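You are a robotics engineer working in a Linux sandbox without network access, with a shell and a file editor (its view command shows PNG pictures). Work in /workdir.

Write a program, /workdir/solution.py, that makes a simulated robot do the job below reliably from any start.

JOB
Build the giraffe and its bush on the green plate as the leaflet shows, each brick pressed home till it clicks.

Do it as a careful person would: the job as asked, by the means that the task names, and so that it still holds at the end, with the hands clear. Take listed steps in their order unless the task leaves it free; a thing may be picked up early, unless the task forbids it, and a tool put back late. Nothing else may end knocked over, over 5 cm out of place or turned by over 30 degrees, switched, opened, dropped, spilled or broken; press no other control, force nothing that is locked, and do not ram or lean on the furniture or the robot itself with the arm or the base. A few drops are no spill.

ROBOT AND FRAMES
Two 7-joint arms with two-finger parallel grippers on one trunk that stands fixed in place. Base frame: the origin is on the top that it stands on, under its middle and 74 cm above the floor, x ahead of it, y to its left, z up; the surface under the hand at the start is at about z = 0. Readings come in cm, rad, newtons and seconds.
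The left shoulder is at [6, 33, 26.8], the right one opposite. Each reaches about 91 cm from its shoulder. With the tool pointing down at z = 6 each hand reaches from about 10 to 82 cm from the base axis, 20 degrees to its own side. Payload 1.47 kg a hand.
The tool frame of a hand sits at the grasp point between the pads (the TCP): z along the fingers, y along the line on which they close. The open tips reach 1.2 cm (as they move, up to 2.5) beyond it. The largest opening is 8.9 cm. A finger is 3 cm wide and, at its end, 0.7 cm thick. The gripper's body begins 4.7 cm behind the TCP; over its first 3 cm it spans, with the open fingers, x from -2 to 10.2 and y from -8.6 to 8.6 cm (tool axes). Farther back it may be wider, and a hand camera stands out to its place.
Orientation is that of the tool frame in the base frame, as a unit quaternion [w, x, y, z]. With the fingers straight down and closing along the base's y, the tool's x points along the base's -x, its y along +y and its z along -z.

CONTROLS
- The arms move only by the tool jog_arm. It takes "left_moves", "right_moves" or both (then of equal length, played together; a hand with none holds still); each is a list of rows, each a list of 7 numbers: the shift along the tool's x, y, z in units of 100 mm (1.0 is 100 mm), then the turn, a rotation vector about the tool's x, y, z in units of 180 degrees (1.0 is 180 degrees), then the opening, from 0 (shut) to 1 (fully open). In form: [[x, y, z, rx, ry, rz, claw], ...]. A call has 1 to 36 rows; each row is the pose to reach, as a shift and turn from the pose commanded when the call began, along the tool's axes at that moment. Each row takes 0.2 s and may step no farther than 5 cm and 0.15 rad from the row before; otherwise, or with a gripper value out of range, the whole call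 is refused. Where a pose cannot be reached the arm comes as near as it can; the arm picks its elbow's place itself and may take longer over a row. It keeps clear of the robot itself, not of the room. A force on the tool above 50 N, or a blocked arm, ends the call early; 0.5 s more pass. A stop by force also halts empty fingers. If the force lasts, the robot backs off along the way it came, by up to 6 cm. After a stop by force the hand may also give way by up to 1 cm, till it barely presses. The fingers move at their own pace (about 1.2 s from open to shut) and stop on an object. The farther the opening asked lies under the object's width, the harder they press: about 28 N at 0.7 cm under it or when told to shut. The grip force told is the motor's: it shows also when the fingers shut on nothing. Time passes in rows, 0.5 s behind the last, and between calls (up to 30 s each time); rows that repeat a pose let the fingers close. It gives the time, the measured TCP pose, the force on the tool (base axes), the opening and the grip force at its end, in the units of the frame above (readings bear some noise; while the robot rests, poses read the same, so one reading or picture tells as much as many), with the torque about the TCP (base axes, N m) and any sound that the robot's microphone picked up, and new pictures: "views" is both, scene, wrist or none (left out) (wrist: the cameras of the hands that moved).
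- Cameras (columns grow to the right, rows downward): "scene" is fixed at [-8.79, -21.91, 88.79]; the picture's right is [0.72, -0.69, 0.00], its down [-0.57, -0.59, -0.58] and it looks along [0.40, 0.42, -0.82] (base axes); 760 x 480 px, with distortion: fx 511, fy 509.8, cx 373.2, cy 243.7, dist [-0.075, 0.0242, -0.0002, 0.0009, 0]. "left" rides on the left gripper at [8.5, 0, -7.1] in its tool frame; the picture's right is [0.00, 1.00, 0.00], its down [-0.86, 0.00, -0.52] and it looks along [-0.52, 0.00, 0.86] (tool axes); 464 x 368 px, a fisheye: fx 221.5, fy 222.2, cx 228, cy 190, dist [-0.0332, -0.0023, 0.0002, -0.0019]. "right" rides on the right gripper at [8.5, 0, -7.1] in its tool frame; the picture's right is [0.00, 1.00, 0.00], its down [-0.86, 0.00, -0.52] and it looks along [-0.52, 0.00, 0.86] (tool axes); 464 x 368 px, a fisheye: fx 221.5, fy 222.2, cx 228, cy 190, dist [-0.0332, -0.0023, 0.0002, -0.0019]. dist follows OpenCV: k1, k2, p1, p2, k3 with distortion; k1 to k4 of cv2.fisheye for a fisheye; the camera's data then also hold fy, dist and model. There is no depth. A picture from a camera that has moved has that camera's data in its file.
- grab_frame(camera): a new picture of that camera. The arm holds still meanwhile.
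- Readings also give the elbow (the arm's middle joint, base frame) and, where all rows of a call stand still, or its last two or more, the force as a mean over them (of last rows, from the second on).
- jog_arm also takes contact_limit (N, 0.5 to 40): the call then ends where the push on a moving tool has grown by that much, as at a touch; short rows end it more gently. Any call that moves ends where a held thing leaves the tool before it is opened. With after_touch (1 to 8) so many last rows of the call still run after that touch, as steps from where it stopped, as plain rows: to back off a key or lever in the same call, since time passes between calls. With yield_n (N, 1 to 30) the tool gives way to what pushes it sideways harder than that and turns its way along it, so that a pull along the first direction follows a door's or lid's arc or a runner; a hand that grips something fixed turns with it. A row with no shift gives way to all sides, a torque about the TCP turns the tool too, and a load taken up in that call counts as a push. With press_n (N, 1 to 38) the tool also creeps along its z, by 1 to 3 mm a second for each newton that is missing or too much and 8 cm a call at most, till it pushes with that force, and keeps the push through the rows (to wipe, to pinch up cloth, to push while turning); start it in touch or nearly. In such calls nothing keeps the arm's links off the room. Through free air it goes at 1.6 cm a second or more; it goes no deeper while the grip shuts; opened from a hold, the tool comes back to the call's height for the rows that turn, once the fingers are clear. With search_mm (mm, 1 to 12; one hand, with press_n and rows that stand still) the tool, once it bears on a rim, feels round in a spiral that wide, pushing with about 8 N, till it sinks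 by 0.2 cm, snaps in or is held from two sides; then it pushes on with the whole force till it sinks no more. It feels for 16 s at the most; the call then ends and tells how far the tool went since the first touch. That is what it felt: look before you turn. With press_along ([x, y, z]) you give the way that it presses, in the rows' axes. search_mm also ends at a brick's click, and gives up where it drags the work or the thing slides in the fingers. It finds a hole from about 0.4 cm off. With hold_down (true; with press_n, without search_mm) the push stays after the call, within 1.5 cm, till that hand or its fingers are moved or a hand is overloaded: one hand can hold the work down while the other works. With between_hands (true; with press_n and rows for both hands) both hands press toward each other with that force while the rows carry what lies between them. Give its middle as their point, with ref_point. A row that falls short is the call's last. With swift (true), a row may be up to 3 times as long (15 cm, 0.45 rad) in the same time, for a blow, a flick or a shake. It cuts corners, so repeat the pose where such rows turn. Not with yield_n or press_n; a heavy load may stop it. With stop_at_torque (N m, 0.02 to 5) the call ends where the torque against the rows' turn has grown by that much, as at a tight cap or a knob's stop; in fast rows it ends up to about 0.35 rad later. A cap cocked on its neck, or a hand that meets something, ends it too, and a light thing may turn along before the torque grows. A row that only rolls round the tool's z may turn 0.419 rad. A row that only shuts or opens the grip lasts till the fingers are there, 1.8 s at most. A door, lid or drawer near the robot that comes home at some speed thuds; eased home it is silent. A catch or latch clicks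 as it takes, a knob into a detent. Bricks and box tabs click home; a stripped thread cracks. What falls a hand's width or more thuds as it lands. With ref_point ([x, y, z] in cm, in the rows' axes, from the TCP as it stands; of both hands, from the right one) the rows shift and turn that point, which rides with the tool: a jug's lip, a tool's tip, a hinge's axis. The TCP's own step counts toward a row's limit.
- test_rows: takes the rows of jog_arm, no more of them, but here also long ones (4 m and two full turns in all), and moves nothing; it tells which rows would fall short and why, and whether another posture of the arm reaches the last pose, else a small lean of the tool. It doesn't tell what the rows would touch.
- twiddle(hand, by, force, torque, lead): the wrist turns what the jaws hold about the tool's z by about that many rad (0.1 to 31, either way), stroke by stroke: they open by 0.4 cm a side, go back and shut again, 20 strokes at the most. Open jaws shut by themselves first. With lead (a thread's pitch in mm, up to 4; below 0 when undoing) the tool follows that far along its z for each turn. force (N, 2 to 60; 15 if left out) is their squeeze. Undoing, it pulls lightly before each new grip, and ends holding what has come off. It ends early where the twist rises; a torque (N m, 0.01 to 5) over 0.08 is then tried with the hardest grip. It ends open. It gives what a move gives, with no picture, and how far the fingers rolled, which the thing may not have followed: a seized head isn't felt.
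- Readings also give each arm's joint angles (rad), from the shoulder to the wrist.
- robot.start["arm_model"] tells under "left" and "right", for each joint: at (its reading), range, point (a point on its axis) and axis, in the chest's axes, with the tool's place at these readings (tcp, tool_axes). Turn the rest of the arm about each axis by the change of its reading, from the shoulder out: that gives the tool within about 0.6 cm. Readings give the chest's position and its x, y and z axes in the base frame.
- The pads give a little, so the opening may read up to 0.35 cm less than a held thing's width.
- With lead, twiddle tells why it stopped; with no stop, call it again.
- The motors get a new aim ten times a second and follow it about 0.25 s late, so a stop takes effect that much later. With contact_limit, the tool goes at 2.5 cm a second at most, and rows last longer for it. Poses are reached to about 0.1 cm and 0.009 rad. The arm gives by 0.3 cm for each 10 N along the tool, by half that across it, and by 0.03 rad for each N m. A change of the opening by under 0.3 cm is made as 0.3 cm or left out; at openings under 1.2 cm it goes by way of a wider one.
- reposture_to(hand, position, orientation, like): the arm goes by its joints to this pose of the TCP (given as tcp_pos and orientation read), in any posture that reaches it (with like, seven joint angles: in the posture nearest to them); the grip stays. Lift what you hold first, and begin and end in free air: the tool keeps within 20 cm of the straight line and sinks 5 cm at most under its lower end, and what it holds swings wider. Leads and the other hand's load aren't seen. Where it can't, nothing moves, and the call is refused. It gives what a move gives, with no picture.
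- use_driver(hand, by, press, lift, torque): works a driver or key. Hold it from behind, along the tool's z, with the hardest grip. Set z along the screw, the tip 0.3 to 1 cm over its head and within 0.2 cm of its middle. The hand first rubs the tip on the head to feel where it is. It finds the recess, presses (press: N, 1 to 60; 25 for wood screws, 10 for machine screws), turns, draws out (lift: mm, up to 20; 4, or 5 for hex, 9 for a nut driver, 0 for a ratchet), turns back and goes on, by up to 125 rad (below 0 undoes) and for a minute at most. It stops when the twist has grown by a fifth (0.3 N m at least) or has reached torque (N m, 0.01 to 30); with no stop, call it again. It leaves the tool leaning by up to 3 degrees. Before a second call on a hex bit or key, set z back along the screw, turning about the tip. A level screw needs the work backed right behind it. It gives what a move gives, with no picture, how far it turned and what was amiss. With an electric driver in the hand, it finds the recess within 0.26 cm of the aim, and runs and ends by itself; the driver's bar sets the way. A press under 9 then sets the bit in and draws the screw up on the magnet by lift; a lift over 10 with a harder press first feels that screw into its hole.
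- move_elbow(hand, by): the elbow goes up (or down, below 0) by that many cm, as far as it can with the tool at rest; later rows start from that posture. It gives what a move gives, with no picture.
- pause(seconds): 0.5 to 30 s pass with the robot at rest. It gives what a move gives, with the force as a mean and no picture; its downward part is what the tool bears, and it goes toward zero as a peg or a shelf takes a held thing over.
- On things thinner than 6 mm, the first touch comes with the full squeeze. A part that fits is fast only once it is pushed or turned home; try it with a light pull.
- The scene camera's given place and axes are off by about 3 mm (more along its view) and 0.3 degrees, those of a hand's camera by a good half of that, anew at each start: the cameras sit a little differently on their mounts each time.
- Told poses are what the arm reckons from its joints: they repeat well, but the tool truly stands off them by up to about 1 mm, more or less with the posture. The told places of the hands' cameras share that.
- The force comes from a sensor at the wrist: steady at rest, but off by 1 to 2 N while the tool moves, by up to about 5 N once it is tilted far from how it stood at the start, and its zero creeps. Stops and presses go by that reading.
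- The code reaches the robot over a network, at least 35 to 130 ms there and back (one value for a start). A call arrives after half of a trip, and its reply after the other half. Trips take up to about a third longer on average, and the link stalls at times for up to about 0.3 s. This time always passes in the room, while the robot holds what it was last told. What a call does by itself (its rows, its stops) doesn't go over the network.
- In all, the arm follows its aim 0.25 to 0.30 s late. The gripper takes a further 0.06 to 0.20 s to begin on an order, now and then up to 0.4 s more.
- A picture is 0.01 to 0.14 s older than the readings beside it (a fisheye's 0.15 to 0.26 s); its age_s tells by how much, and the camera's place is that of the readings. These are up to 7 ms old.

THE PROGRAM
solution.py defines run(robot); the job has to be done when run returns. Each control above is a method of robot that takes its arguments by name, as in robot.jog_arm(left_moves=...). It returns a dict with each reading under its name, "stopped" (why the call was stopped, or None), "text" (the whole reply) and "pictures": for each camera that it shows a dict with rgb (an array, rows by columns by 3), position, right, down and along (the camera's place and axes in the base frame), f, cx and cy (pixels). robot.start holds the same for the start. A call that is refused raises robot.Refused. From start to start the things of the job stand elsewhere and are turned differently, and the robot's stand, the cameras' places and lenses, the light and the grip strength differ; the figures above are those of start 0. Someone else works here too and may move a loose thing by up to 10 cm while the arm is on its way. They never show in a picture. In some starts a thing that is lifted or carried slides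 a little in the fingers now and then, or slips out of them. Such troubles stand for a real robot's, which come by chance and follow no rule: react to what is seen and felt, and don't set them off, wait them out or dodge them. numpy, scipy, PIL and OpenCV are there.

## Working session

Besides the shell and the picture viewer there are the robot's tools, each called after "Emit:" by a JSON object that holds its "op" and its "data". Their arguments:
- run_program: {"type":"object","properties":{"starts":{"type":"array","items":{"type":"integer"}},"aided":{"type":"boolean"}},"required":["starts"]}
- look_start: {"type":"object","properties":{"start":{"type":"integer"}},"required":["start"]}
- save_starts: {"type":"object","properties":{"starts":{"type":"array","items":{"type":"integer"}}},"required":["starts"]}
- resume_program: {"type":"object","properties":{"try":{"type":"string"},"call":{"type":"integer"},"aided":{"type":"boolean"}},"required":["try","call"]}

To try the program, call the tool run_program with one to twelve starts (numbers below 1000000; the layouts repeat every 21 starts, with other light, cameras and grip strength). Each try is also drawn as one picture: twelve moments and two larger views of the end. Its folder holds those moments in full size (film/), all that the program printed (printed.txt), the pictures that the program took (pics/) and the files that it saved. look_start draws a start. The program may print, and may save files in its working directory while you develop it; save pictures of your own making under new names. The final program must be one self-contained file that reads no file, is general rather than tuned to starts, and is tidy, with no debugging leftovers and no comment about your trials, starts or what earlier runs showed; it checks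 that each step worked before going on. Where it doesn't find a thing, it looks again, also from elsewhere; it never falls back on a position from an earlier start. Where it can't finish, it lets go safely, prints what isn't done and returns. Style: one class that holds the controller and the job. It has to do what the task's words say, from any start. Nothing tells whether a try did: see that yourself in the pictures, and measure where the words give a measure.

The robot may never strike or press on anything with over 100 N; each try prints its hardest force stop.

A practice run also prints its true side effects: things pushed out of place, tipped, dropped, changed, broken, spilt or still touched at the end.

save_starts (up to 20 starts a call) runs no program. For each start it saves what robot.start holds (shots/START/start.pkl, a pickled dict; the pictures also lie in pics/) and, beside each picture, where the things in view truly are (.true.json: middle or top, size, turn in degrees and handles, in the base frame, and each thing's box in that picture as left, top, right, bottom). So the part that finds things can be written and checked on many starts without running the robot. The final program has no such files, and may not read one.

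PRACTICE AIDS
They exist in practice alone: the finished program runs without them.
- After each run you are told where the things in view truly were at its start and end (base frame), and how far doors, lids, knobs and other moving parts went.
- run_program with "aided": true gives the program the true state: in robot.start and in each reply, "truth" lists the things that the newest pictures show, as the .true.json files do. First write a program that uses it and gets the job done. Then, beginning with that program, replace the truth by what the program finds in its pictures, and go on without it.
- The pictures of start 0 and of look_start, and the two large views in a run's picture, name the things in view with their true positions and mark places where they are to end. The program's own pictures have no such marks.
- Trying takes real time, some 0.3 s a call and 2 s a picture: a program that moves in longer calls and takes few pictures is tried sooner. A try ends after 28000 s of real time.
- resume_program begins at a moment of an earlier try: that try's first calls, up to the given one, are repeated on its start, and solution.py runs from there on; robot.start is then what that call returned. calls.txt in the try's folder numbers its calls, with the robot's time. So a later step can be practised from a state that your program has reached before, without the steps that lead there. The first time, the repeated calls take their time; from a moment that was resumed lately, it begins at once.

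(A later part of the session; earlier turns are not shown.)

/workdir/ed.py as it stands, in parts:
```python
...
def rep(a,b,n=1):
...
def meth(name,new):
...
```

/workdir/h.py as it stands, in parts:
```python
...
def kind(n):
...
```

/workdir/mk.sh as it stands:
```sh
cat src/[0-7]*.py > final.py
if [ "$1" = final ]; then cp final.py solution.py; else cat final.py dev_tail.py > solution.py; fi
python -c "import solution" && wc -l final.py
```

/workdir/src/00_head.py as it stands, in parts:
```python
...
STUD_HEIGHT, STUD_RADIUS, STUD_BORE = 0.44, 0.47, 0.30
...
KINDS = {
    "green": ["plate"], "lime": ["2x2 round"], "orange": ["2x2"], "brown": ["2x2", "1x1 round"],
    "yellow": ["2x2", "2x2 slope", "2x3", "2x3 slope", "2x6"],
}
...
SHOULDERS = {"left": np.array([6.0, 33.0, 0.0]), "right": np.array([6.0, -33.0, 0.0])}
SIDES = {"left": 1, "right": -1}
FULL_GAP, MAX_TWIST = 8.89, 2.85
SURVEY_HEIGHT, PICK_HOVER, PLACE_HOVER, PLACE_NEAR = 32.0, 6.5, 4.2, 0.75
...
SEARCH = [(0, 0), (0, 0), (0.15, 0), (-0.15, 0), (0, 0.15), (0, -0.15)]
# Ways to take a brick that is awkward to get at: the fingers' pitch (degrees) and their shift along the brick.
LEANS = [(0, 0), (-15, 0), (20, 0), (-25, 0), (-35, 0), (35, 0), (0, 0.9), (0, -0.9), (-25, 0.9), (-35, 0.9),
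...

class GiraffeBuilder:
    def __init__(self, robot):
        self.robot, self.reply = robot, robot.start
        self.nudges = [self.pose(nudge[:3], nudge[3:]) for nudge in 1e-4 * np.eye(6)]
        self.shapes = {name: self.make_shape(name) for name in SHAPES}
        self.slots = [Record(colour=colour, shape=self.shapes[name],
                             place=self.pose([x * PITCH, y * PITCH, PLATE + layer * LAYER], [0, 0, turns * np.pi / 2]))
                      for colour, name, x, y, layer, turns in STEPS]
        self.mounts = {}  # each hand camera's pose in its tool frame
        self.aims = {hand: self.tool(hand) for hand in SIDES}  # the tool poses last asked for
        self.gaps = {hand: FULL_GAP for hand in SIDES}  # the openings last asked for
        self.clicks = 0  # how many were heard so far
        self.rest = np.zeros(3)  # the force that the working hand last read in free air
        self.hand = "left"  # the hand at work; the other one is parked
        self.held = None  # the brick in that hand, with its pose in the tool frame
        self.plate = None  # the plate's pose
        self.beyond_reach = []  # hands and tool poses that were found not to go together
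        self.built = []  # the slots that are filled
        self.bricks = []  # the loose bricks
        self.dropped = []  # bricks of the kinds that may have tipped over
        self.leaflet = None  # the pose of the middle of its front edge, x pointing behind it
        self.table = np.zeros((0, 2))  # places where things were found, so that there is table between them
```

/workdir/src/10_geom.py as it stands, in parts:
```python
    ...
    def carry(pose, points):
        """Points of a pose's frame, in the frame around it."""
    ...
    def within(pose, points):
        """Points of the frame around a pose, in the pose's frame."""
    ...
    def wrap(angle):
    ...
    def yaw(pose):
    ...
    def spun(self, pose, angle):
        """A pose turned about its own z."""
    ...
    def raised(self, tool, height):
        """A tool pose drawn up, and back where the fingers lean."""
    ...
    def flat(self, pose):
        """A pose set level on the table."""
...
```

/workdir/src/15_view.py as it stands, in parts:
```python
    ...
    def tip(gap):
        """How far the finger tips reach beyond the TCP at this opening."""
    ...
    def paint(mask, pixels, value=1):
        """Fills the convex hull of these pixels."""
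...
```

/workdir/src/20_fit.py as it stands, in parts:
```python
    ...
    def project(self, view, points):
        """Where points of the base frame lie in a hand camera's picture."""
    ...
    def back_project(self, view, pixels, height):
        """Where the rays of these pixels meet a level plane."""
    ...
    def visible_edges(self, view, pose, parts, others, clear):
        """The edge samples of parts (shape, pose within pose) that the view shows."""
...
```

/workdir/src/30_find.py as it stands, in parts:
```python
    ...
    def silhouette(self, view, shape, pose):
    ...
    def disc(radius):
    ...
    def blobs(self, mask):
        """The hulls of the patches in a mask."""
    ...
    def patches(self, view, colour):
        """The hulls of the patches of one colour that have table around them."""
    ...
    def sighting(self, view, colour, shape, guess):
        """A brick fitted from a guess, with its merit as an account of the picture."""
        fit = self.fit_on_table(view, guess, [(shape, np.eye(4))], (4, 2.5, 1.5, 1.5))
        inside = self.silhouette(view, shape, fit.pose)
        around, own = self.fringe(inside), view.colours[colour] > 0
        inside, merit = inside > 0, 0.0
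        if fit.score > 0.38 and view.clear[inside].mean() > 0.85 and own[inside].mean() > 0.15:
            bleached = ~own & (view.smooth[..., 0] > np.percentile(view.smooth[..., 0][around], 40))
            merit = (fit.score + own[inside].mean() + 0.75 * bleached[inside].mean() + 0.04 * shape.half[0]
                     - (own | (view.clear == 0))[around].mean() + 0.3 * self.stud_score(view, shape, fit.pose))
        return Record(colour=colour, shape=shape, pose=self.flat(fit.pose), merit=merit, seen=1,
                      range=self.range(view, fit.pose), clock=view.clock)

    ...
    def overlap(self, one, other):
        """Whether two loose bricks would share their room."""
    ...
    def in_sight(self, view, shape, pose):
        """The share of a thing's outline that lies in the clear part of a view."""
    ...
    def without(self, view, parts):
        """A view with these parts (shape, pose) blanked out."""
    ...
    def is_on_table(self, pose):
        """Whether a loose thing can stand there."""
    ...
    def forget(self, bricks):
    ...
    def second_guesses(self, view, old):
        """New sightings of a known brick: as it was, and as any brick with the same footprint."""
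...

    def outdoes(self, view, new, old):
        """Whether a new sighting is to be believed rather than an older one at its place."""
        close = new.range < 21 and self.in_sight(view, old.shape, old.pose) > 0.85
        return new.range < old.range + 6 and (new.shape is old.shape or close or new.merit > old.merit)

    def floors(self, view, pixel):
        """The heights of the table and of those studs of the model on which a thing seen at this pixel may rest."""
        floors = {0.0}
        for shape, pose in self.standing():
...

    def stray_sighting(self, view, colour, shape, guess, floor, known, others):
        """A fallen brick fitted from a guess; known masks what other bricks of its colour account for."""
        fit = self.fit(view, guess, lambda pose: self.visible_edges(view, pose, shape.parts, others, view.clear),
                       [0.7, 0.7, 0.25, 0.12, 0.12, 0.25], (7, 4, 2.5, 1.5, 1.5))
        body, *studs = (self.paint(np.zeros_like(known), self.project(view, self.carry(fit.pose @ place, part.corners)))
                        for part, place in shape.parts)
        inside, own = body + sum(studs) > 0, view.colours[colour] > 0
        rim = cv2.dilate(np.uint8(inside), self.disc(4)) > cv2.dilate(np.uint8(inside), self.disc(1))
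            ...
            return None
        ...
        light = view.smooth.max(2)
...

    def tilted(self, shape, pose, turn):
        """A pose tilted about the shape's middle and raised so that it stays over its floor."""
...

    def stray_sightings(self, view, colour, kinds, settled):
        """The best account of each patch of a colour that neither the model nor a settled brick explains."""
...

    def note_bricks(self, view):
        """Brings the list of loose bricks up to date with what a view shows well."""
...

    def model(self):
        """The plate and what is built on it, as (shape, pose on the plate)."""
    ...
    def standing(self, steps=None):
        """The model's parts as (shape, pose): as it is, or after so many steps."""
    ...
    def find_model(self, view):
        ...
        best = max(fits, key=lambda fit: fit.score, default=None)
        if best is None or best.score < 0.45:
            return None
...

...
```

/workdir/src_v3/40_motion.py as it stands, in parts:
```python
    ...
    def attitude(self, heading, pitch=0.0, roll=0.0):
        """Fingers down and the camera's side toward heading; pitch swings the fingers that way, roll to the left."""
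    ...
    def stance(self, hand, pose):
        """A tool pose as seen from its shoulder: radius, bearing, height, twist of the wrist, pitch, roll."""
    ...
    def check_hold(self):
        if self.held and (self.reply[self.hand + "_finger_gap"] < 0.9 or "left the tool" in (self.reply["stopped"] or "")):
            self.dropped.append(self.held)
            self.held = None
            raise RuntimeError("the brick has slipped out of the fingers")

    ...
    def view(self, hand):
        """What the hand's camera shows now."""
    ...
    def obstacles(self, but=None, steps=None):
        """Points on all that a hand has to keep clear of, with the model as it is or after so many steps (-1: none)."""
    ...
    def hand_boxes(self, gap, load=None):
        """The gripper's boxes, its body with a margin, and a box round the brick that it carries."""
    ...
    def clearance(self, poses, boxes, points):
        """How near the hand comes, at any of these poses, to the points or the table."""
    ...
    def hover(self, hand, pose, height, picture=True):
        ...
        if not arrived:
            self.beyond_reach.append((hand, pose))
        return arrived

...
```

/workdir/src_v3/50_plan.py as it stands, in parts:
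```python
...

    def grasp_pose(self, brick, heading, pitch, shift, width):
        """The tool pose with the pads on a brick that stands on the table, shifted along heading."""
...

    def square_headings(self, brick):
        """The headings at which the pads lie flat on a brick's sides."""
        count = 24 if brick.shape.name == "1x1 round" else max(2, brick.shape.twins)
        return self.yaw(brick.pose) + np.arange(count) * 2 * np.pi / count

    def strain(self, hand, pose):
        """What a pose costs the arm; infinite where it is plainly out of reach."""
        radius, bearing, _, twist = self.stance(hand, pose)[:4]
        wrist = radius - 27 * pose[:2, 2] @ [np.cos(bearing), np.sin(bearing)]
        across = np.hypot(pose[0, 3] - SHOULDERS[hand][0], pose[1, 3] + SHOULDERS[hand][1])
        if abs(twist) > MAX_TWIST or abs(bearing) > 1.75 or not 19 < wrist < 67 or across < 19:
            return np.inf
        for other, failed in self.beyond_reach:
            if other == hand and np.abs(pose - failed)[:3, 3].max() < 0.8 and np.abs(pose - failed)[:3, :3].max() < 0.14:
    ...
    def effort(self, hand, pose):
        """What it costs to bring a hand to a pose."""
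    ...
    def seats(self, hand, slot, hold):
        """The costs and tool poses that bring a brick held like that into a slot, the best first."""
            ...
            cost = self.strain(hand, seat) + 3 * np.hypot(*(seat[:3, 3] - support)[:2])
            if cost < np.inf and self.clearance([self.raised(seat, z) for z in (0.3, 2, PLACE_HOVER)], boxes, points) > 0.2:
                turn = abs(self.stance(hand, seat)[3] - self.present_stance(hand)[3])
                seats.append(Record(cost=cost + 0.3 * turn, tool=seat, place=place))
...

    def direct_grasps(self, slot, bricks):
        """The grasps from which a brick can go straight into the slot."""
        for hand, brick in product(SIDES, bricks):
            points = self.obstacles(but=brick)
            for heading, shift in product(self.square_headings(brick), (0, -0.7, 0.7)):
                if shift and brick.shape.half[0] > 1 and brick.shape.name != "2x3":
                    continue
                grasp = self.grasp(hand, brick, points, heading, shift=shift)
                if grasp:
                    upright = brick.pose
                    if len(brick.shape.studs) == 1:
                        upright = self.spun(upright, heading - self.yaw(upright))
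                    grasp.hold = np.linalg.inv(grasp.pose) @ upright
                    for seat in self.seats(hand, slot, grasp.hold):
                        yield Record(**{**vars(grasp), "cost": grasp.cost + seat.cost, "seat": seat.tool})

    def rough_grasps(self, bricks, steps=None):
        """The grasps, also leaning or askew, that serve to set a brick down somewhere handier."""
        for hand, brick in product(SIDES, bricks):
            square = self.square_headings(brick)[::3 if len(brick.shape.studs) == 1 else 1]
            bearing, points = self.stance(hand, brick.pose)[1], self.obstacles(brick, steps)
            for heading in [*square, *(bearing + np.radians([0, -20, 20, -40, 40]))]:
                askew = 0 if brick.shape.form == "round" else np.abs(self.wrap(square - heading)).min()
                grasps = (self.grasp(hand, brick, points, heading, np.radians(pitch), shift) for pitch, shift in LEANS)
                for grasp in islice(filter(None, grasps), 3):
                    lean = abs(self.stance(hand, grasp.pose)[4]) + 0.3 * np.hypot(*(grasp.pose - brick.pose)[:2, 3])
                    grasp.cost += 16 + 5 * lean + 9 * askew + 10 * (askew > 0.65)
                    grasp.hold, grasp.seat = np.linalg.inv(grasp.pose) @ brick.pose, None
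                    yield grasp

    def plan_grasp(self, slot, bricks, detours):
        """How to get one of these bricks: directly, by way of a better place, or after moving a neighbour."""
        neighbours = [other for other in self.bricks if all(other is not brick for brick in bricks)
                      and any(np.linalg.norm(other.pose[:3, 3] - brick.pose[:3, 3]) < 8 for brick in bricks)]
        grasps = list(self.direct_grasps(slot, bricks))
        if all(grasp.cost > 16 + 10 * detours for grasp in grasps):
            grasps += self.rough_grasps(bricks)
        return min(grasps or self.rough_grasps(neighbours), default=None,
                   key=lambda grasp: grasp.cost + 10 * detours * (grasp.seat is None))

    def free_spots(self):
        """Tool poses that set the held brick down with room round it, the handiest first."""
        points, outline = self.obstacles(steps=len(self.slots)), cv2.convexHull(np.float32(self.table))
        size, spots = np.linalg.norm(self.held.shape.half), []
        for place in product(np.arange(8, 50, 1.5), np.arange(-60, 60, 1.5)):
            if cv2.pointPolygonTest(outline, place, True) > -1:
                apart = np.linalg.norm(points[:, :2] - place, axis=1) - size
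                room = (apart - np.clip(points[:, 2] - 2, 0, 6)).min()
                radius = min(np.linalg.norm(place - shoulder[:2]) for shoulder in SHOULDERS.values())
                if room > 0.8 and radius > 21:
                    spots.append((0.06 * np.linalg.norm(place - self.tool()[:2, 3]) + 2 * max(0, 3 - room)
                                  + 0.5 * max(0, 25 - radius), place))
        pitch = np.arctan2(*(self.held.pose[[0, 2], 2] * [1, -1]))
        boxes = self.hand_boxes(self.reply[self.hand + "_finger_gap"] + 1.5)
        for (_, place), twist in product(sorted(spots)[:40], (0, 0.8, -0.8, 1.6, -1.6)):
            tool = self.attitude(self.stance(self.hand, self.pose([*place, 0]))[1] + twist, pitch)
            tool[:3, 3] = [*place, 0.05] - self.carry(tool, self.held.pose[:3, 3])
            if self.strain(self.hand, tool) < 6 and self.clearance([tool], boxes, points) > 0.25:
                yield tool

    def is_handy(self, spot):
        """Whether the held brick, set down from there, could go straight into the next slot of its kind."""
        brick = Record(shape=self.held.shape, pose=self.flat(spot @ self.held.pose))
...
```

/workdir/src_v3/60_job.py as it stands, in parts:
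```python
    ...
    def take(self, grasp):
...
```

View /workdir/v/a.png

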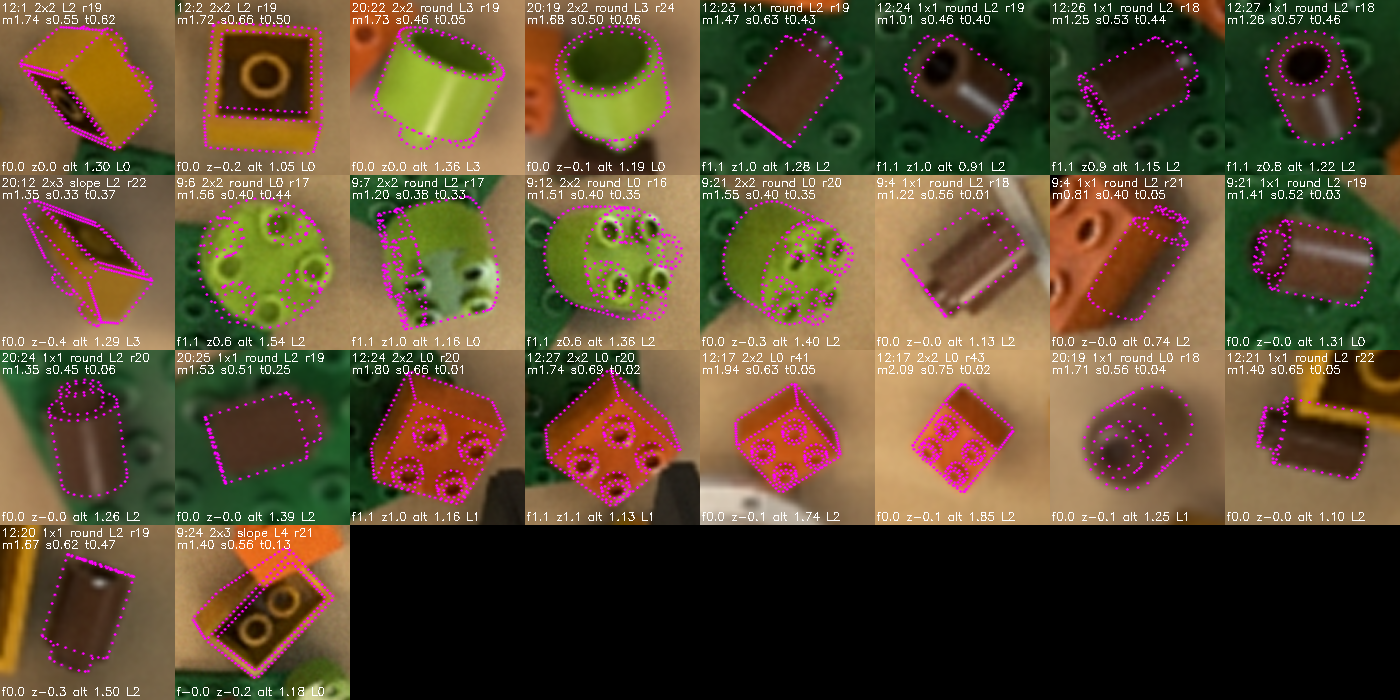

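```bash
cd /workdir; cat > /tmp/p.py <<'E'
import sys; sys.path.insert(0,'/workdir')
from ed import *
import re
# ---------------- head
s=open('src/00_head.py').read()
s=s[:s.index('# Ways to take a brick')]+'''PITCH_RANGE = np.radians([-33, 57])  # how far the fingers can lean with their tips on the table
# Ways to take a brick that is awkward to get at: the fingers' pitch and their shift along the brick.
LEANS = list(product(np.radians([0, -15, 20, -25, -33, 35, 47, 57]), (0, 0.45, -0.45, 0.9, -0.9, 1.35, -1.35)))
# Ways to put the finger tips on a thing to slide it: twist, pitch and roll.
DRAG_LEANS = [(twist, pitch, 0) for twist in (0, 1.0, -1.0) for pitch in (0, -0.3, -0.55)] + [
    (side * twist, 0, side * roll) for side in (1, -1) for twist in (1.57, 1.25, 1.9) for roll in (0.65, 0.75, 0.85)]
MAX_SETBACKS = 8  # in a row, with no brick built between them
'''+s[s.index('\n\nclass Giraffe'):]
open('src/00_head.py','w').write(s)
rep('''        self.beyond_reach = []  # hands and tool poses that were found not to go together''','''        self.failed = []  # hands and tool poses that were tried in vain''')
rep('''        self.dropped = []  # bricks of the kinds that may have tipped over''','''        self.handled = None  # the colour and kind of the brick that the fingers last went for
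        self.upset = {}  # where bricks of a colour and kind may have fallen or tipped over
        self.surveys = 0''')
rep('self.beyond_reach.append','self.failed.append')
rep('''            self.dropped.append(self.held)
''','')
# ---------------- finding
rep('''merit=merit, seen=1,
                      range=self.range(view, fit.pose)''','''merit=merit, seen=1, trusted=True,
                      range=self.range(view, fit.pose)''')
meth('outdoes','''
    def outdoes(self, view, new, old):
        """Whether a new sighting is to be believed rather than an older one at its place."""
        if not new.trusted:
            return not old.trusted and new.merit - old.merit > 0.03 * (new.range - old.range) - 0.1
        close = new.range < 21 and self.in_sight(view, old.shape, old.pose) > 0.85
        return new.range < max(old.range + 6, 25) and (new.shape is old.shape or close or new.merit > old.merit)
''')
meth('stray_sighting','''
    def sink(self, shape, pose):
        """How far a brick at that pose can sink till it rests on the table or the model."""
        points = self.carry(pose, shape.skin)
        heights = [points[:, 2]]
        for part, place in self.standing():
            local = self.within(place, points)
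            over = (np.abs(local[:, :2]) < part.half - 0.5).all(1) & (local[:, 2] > -1.0)
            heights.append(local[over, 2] - part.top - 0.75 * STUD_HEIGHT)
        return np.concatenate(heights).min()

    def stray_sighting(self, view, colour, shape, guess, known, others):
        """A fallen brick fitted from a guess; known masks what other bricks of its colour account for."""
        fit = self.fit(view, guess, lambda pose: self.visible_edges(view, pose, shape.parts, others, view.clear),
                       [0.7, 0.7, 0.25, 0.12, 0.12, 0.25], (7, 4, 2.5, 1.5, 1.5))
        body, *studs = (self.paint(np.zeros_like(known), self.project(view, self.carry(fit.pose @ place, part.corners)))
                        for part, place in shape.parts)
        inside, own = body + sum(studs) > 0, view.colours[colour] > 0
        rim = cv2.dilate(np.uint8(inside), self.disc(4)) > cv2.dilate(np.uint8(inside), self.disc(1))
        if fit.score < 0.3 or view.clear[rim].mean() < 0.8 or (own & (known == 0))[inside].mean() < 0.15:
            return None
        hollow, frame = np.zeros_like(known), fit.pose @ shape.lie
        if self.within(frame, view.eye[:3, 3])[2] < 0:
            self.paint(hollow, self.project(view, self.carry(frame, shape.kind.hollow[:, :3])))
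        light = view.smooth.max(2)
        dark = light < 0.55 * np.percentile(light[inside], 75)
        tilt, sink = np.arccos(min(1.0, fit.pose[2, 2])), self.sink(shape, fit.pose)
        merit = (0.6 + fit.score + (own | (hollow > 0))[inside].mean() - (dark != (hollow > 0))[inside].mean()
                 - (1.5 * (own & (known == 0)) + (view.clear == 0))[rim].mean()
                 - 0.15 * tilt - 0.12 * abs(sink) + 0.03 * shape.lie[2, 2])
        ray = fit.pose[:3, 3] - view.eye[:3, 3]
        pose = self.pose(-ray * sink / ray[2]) @ fit.pose
        if shape is shape.kind.fallen[0] and tilt < 0.12 and pose[2, 3] < 0.3:
            shape, pose = shape.kind, self.flat(pose)
        return Record(colour=colour, shape=shape, pose=pose, merit=merit, seen=1, trusted=False,
                      range=self.range(view, pose), clock=view.clock)
''')
meth('stray_sightings','''
    def stray_sightings(self, view, colour):
        """The best account of each patch of a colour that neither the model nor a trusted brick explains."""
        settled = [brick for brick in self.bricks if brick.trusted]
        others = self.standing() + [(brick.shape, brick.pose) for brick in settled]
        known = np.zeros_like(view.clear)
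        for (shape, pose), own in zip(others, ["green"] + [thing.colour for thing in self.built + settled]):
            if own == colour:
                known |= cv2.dilate(self.silhouette(view, shape, pose), self.disc(2))
        shapes = [shape for name in KINDS[colour]
                  for shape in self.shapes[name].fallen[:None if (colour, name) in self.upset else 1]]
        for patch in self.blobs(view.colours[colour] & (1 - known)):
            floors = self.floors(view, patch[2])
            place = self.pose(self.back_project(view, patch[2], max(floors) + 1))
            if self.range(view, place) > max(1.42 * view.eye[2, 3] + 2, 25) or not self.is_on_table(place):
                continue
            guesses = sorted(((like, shape, pose) for shape, floor in product(shapes, floors)
                              for like, pose in self.guesses(view, patch, shape, floor)), key=lambda guess: -guess[0])
            guesses = [(shape, pose) for like, shape, pose in guesses[:20] if like > guesses[0][0] - 0.2]
            near, found = [(shape, pose) for shape, pose in others if np.hypot(*(pose - place)[:2, 3]) < 12], []
            for turn in [(0, 0, 0), (0.4, 0, 0), (-0.4, 0, 0), (0, 0.4, 0), (0, -0.4, 0)]:
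                found += filter(None, (self.stray_sighting(view, colour, shape, self.tilted(shape, pose, turn), known, near)
                                       for shape, pose in guesses))
                if self.range(view, place) > 25 or not found or any(brick.merit > 1.9 for brick in found):
                    break
            yield from sorted(found, key=lambda brick: -brick.merit)[:1]
''')
meth('note_bricks','''
    def upright_sightings(self, view, colour):
        """Sightings of bricks that stand on the table, for each patch of a colour."""
        for patch in self.patches(view, colour):
            if np.linalg.norm(self.back_project(view, patch[2], 1) - view.eye[:3, 3]) < 1.42 * view.eye[2, 3] + 2:
                guesses = sorted(((like, name, pose) for name in KINDS[colour]
                                  for like, pose in self.guesses(view, patch, self.shapes[name])),
                                 key=lambda guess: -guess[0])
                yield from (self.sighting(view, colour, self.shapes[name], pose)
                            for like, name, pose in guesses[:6] if like > guesses[0][0] - 0.17)

    def note_bricks(self, view):
        """Brings the list of loose bricks up to date with what a view shows well."""
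        table, upset, found = self.without(view, self.standing()), {colour for colour, _ in self.upset}, []
        for old in self.bricks:
            distance, scene = self.range(view, old.pose), table if old.trusted else view
            if distance < max(1.42 * view.eye[2, 3] + 2, 25) and self.in_sight(scene, old.shape, old.pose) > 0.85:
                if scene.colours[old.colour][self.silhouette(view, old.shape, old.pose) > 0].mean() < 0.06:
                    self.forget([old])
                elif old.trusted and distance < max(old.range + 6, 25):
                    again = list(self.second_guesses(table, old))
                    old.trusted = old.colour not in upset or any(new.merit > 1.3 for new in again)
                    found += again
        for colour in ("yellow", "orange", "brown", "lime"):
            found += self.stray_sightings(view, colour) if colour in upset else self.upright_sightings(table, colour)
        taken = []
        for new in sorted(found, key=lambda brick: -brick.merit - brick.trusted):
            if new.merit > 1.3 and self.is_on_table(new.pose) and not any(self.overlap(new, other) for other in taken):
                taken.append(new)
                rivals = [old for old in self.bricks if self.overlap(new, old)]
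                for old in rivals:
                    old.seen = new.seen = max(new.seen, old.seen + 1)
                    if not old.trusted and np.linalg.norm((new.pose - old.pose)[:3, 3]) < 1.0:
                        old.clock = view.clock
                if all(self.outdoes(table, new, old) for old in rivals):
                    self.forget(rivals)
                    self.bricks.append(new)
''')
rep("if best is None or best.score < 0.45:","if best is None or best.score < 0.45 - 0.005 * len(self.built):")
# ---------------- planning
meth('grasp_pose','''
    def grasp_pose(self, brick, heading, pitch=0.0, shift=0.0, low=0.62):
        """The tool pose with the pads on a brick, shifted along heading, their lowest corner that far over its foot."""
        frame = self.pose(turn=[0, 0, heading])
        points = self.within(frame, self.carry(brick.pose, brick.shape.outline))
        least, most = points.min(0), points.max(0)
        height = max(least[2], most[2] - 3.9) + low + 0.7 * np.cos(pitch) + PAD * abs(np.sin(pitch))
        middle = self.carry(frame, [(least[0] + most[0]) / 2 + shift, (least[1] + most[1]) / 2, height])
        return self.pose(middle) @ self.attitude(heading, pitch) @ self.pose([0, 0, 0.7 - self.reach(brick.shape)])

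    def reach(self, shape):
        """How far the finger tips reach beyond the TCP with such a brick between them."""
        return self.tip(2 * shape.half.min())

    def bites(self, shape, hold):
        """Whether both pads meet a brick, held like that, where it is widest."""
        own = self.carry(hold, shape.skin)
        on_pad = (np.abs(own[:, 0]) < 1.2) & (own[:, 2] < self.reach(shape) - 0.3)
        slack = 0.3 if shape.kind.form == "box" or shape is not shape.kind and shape.kind.form == "slope" else 0.06
        return on_pad.sum() > 3 and np.ptp(own[on_pad, 1]) > np.ptp(own[:, 1]) - slack

    def landing(self, shape, hold):
        """How to set down a brick that is held like that.

        Gives the fingers' pitch, how far the brick is then from being on its feet, and how far it has to drop.
        """
        ups = np.vstack([shape.ups, [0, 0, 1]]) @ hold[:3, :3].T
        pitches = np.clip(np.arctan2(ups[:, 0], -ups[:, 2]), *PITCH_RANGE)
        leans = np.arccos(np.minimum(1, ups[:, 0] * np.sin(pitches) - ups[:, 2] * np.cos(pitches)))
        leans[-1] += 1.2
        pitch = pitches[leans.argmin()]
        foot = (self.carry(hold, shape.outline) @ [np.sin(pitch), 0, -np.cos(pitch)]).min()
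        return pitch, leans.min(), max(0.0, foot + self.reach(shape) * np.cos(pitch) + PAD * abs(np.sin(pitch)) + 0.15)
''')
rep("FULL_GAP, MAX_TWIST = 8.89, 2.85","FULL_GAP, MAX_TWIST, PAD = 8.89, 2.85, 1.6")
meth('square_headings','''
    def square_headings(self, brick):
        """The headings at which the pads lie flat on a brick's sides."""
        count = 24 if brick.shape.name == "1x1 round" else max(2, brick.shape.twins)
        if brick.shape is not brick.shape.kind:
            count = 12 if brick.shape.form == "round" else 4
        return self.yaw(brick.pose) + np.arange(count) * 2 * np.pi / count
''')
rep("        wrist = radius - 27 * pose[:2, 2] @ [np.cos(bearing), np.sin(bearing)]\n","        wrist = np.linalg.norm((self.carry(pose, [0, 0, -27]) - SHOULDERS[hand])[:2])\n")
rep("        radius, bearing, _, twist = self.stance(hand, pose)[:4]\n        wrist","        _, bearing, _, twist = self.stance(hand, pose)[:4]\n        wrist")
rep("for other, failed in self.beyond_reach:","for other, failed in self.failed:")
meth('grasp','''
    def grasp(self, hand, brick, pose, points, cost=0.0):
        """The grasp of a brick from that tool pose, with its cost; None if the hand has no room for it."""
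        cost += self.strain(hand, pose)
        if cost == np.inf or self.clearance([pose], self.hand_boxes(2 * brick.shape.half.min()), points) < 0.1:
            return None
        hold = np.linalg.inv(pose) @ brick.pose
        own = self.carry(hold, brick.shape.skin)
        span = 2 * np.abs(own[np.abs(own[:, 0]) < 2.2, 1]).max()
        for slack, tightness in ((1.5, 0), (1.0, 1), (0.6, 3)):
            way, gap = [pose, self.raised(pose, 1.5), self.raised(pose, 4)], span + slack
            room = self.clearance(way, self.hand_boxes(gap), points) if gap < FULL_GAP else 0
            if room > 0.15:
                cost += tightness + self.effort(hand, pose) + 6 * max(0, 0.6 - room)
                return Record(hand=hand, brick=brick, pose=pose, hold=hold, gap=gap, cost=cost, seat=None, slide=None)
        return None
''')
rep('''            if cost < np.inf and self.clearance([self.raised(seat, z) for z in (0.3, 2, PLACE_HOVER)], boxes, points) > 0.2:
''','''            if slot.shape.name == "1x1 round" and self.clearance([seat], self.hand_boxes(2 * slot.shape.half[1]), points) < 0.15:
                continue
            if cost < np.inf and self.clearance([self.raised(seat, z) for z in (0.3, 2, PLACE_HOVER)], boxes, points) > 0.2:
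''')
meth('direct_grasps','''
    def direct_grasps(self, slot, bricks):
        """The grasps from which a brick can go straight into the slot."""
        for hand, brick in product(SIDES, [brick for brick in bricks if brick.shape is slot.shape]):
            points, shifts = self.obstacles(but=brick), (0, -0.8, 0.8) if slot.shape.name in ("1x1 round", "2x3") else [0]
            for heading, shift in product(self.square_headings(brick), shifts):
                grasp = self.grasp(hand, brick, self.grasp_pose(brick, heading, shift=shift), points)
                if grasp and len(brick.shape.studs) == 1:
                    grasp.hold = self.spun(grasp.hold, heading - self.yaw(brick.pose))
                for seat in self.seats(hand, slot, grasp.hold) if grasp else []:
                    yield Record(**{**vars(grasp), "cost": grasp.cost + seat.cost, "seat": seat.tool})

    def leaning_poses(self, brick, heading):
        """Costs and tool poses, the best first, in which the pads hold a brick from that heading."""
        shape, found = brick.shape, []
        for (pitch, shift), low in product(LEANS, [0.3] if shape is shape.kind else [0.2, 0.7, 1.2]):
            pose = self.grasp_pose(brick, heading, pitch, shift, low if pitch or shape is not shape.kind else 0.62)
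            hold = np.linalg.inv(pose) @ brick.pose
            if self.bites(shape, hold):
                _, lean, drop = self.landing(shape, hold)
                found.append((5 * abs(pitch) + 1.5 * abs(shift) + (16 * lean + 5 * drop) / shape.kind.half[1], pose))
        return sorted(found, key=lambda entry: entry[0])
''')
meth('rough_grasps','''
    def rough_grasps(self, bricks, steps=None):
        """The grasps, also leaning or askew, that serve to set a brick down somewhere handier."""
        for brick, hand in product(bricks, sorted(SIDES, key=lambda hand: hand != self.hand)):
            radius, bearing = self.stance(hand, brick.pose)[:2]
            if radius > 72:
                continue
            square = self.square_headings(brick)[::3 if brick.shape is self.shapes["1x1 round"] else 1]
            askew = bearing + np.radians([0, -20, 20, -40, 40]) if brick.shape is brick.shape.kind else []
            points = self.obstacles(brick, steps)
            for heading in [*square, *askew]:
                off = 0 if brick.shape.form == "round" else np.abs(self.wrap(square - heading)).min()
                grasps = (self.grasp(hand, brick, pose, points, 16 + cost + 9 * off + 10 * (off > 0.65))
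                          for cost, pose in self.leaning_poses(brick, heading))
                yield from islice(filter(None, grasps), 3)

    def room(self, shape, pose, points):
        """The level distance from a shape's footprint to the nearest of these points that is near the table."""
        local = self.within(pose, points[points[:, 2] < 3.5])
        return np.linalg.norm(np.maximum(np.abs(local[:, :2]) - shape.half, 0), axis=1).min()

    def is_inside(self, place, margin=0.0):
        """Whether a place lies among those where things were found, so that there is table."""
        return cv2.pointPolygonTest(cv2.convexHull(np.float32(self.table)), tuple(map(float, place[:2])), True) > -margin

    def drags(self, spots, slide, points, beyond):
        """The ways, the handiest first, to put the shut finger tips on one of these spots and slide it.

        The hand has to clear points at the start, and beyond at the end.
        """
        boxes, found = self.hand_boxes(0.0), []
        for hand, spot, (twist, pitch, roll) in product(SIDES, spots, DRAG_LEANS):
            bearing, edge = self.stance(hand, self.pose(spot))[1], [-1.4 * np.sign(pitch), 0.7 * np.sign(roll), self.tip(0)]
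            pose = self.pose(spot) @ self.attitude(bearing + twist, pitch, roll) @ self.pose(np.negative(edge))
            cost = max(self.strain(hand, pose), self.strain(hand, slide @ pose)) + 22 * (hand != self.hand)
            if cost < np.inf and min(self.clearance([self.raised(pose, 0.5)], boxes, points),
                                     self.clearance([self.raised(slide @ pose, 0.5)], boxes, beyond)) > 0.2:
                cost += 4 * abs(pitch) + 4 * abs(roll) + 0.3 * np.linalg.norm(spot - np.mean(spots, axis=0))
                found.append(Record(hand=hand, pose=pose, gap=0.0, cost=cost, seat=None, slide=slide))
        return sorted(found, key=lambda drag: drag.cost)

    def brick_drags(self, bricks):
        """For each brick, the best way to slide it over free table to where it is easier to take."""
        for brick in (brick for brick in bricks if self.carry(brick.pose, brick.shape.outline)[:, 2].min() < 0.3):
            shape, points, slides = brick.shape, self.obstacles(but=brick), []

            def ease(pose):
                return min(self.room(shape, pose, points), 2.0) + min(17, *(self.stance(hand, pose)[0] for hand in SIDES))

            for length, angle in product((3, 4.5, 6, 7.5, 9), np.arange(24) * np.pi / 12):
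                way = [self.pose(share * length * np.array([np.cos(angle), np.sin(angle), 0])) for share in (0.4, 0.7, 1)]
                if (self.is_inside((way[-1] @ brick.pose)[:3, 3], 2.0) and self.is_on_table(way[-1] @ brick.pose)
                        and all(self.room(shape, slide @ brick.pose, points) > 0.1 for slide in way)):
                    slides.append((ease(way[-1] @ brick.pose) - ease(brick.pose) - 0.15 * length, way[-1]))
            spot = self.carry(brick.pose, shape.studs.mean(0) if shape is shape.kind else [0, 0, shape.top])
            for gain, slide in sorted(slides, key=lambda entry: -entry[0])[:4]:
                drags = self.drags([spot], slide, points, points) if gain > 0.5 else []
                if drags:
                    yield Record(**vars(drags[0]), brick=brick)
                    break
''')
meth('plan_grasp','''
    def plan_move(self, bricks):
        """The best way to move one of these bricks somewhere handier or, failing that, one of their neighbours."""
        neighbours = [other for other in self.bricks if all(other is not brick for brick in bricks)
                      and any(np.linalg.norm(other.pose[:3, 3] - brick.pose[:3, 3]) < 9 for brick in bricks)]
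        for moves in (self.rough_grasps(bricks), self.brick_drags(bricks), self.rough_grasps(neighbours)):
            move = min(moves, default=None, key=lambda move: move.cost)
            if move:
                return move
        return None

    def plan_grasp(self, slot, bricks, detours):
        """How to get one of these bricks: directly, or by way of a better place."""
        direct = min(self.direct_grasps(slot, bricks), default=None, key=lambda grasp: grasp.cost)
        if direct is None:
            return self.plan_move(bricks)
        rough = self.rough_grasps(bricks) if direct.cost > 16 + 10 * detours else []
        return min(direct, *rough, direct, key=lambda grasp: grasp.cost + 10 * detours * (grasp.seat is None))
''')
meth('free_spots','''
    def free_spots(self):
        """Tool poses that set the held brick down with room round it, the handiest first."""
        points, shape = self.obstacles(steps=len(self.slots)), self.held.shape
        size, spots = np.linalg.norm(shape.kind.half) + 1.5 * (shape is not shape.kind), []
        for place in product(np.arange(8, 50, 1.5), np.arange(-60, 60, 1.5)):
            if self.is_inside(place, 1.0):
                apart = np.linalg.norm(points[:, :2] - place, axis=1) - size
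                room = (apart - np.clip(points[:, 2] - 2, 0, 6)).min()
                radius = min(np.linalg.norm(place - shoulder[:2]) for shoulder in SHOULDERS.values())
                if room > 0.5 and radius > 21:
                    spots.append((0.06 * np.linalg.norm(place - self.tool()[:2, 3]) + 2 * max(0, 3 - room)
                                  + 0.5 * max(0, 25 - radius), place))
        pitch, _, drop = self.landing(shape, self.held.pose)
        boxes = self.hand_boxes(self.reply[self.hand + "_finger_gap"] + 1.5)
        for (_, place), twist in product(sorted(spots)[:80], (0, 0.8, -0.8, 1.6, -1.6, 2.3, -2.3)):
            tool = self.attitude(self.stance(self.hand, self.pose([*place, 0]))[1] + twist, pitch)
            outline = self.carry(tool @ self.held.pose, shape.outline)
            tool[:3, 3] = [*place - outline[:, :2].mean(0), 0.05 + drop - outline[:, 2].min()]
            if self.strain(self.hand, tool) < 6 and self.clearance([self.raised(tool, 0.4)], boxes, points) > 0.4:
                yield tool
''')
E
python /tmp/p.py && sh mk.sh
```

```text
1584 final.py
```

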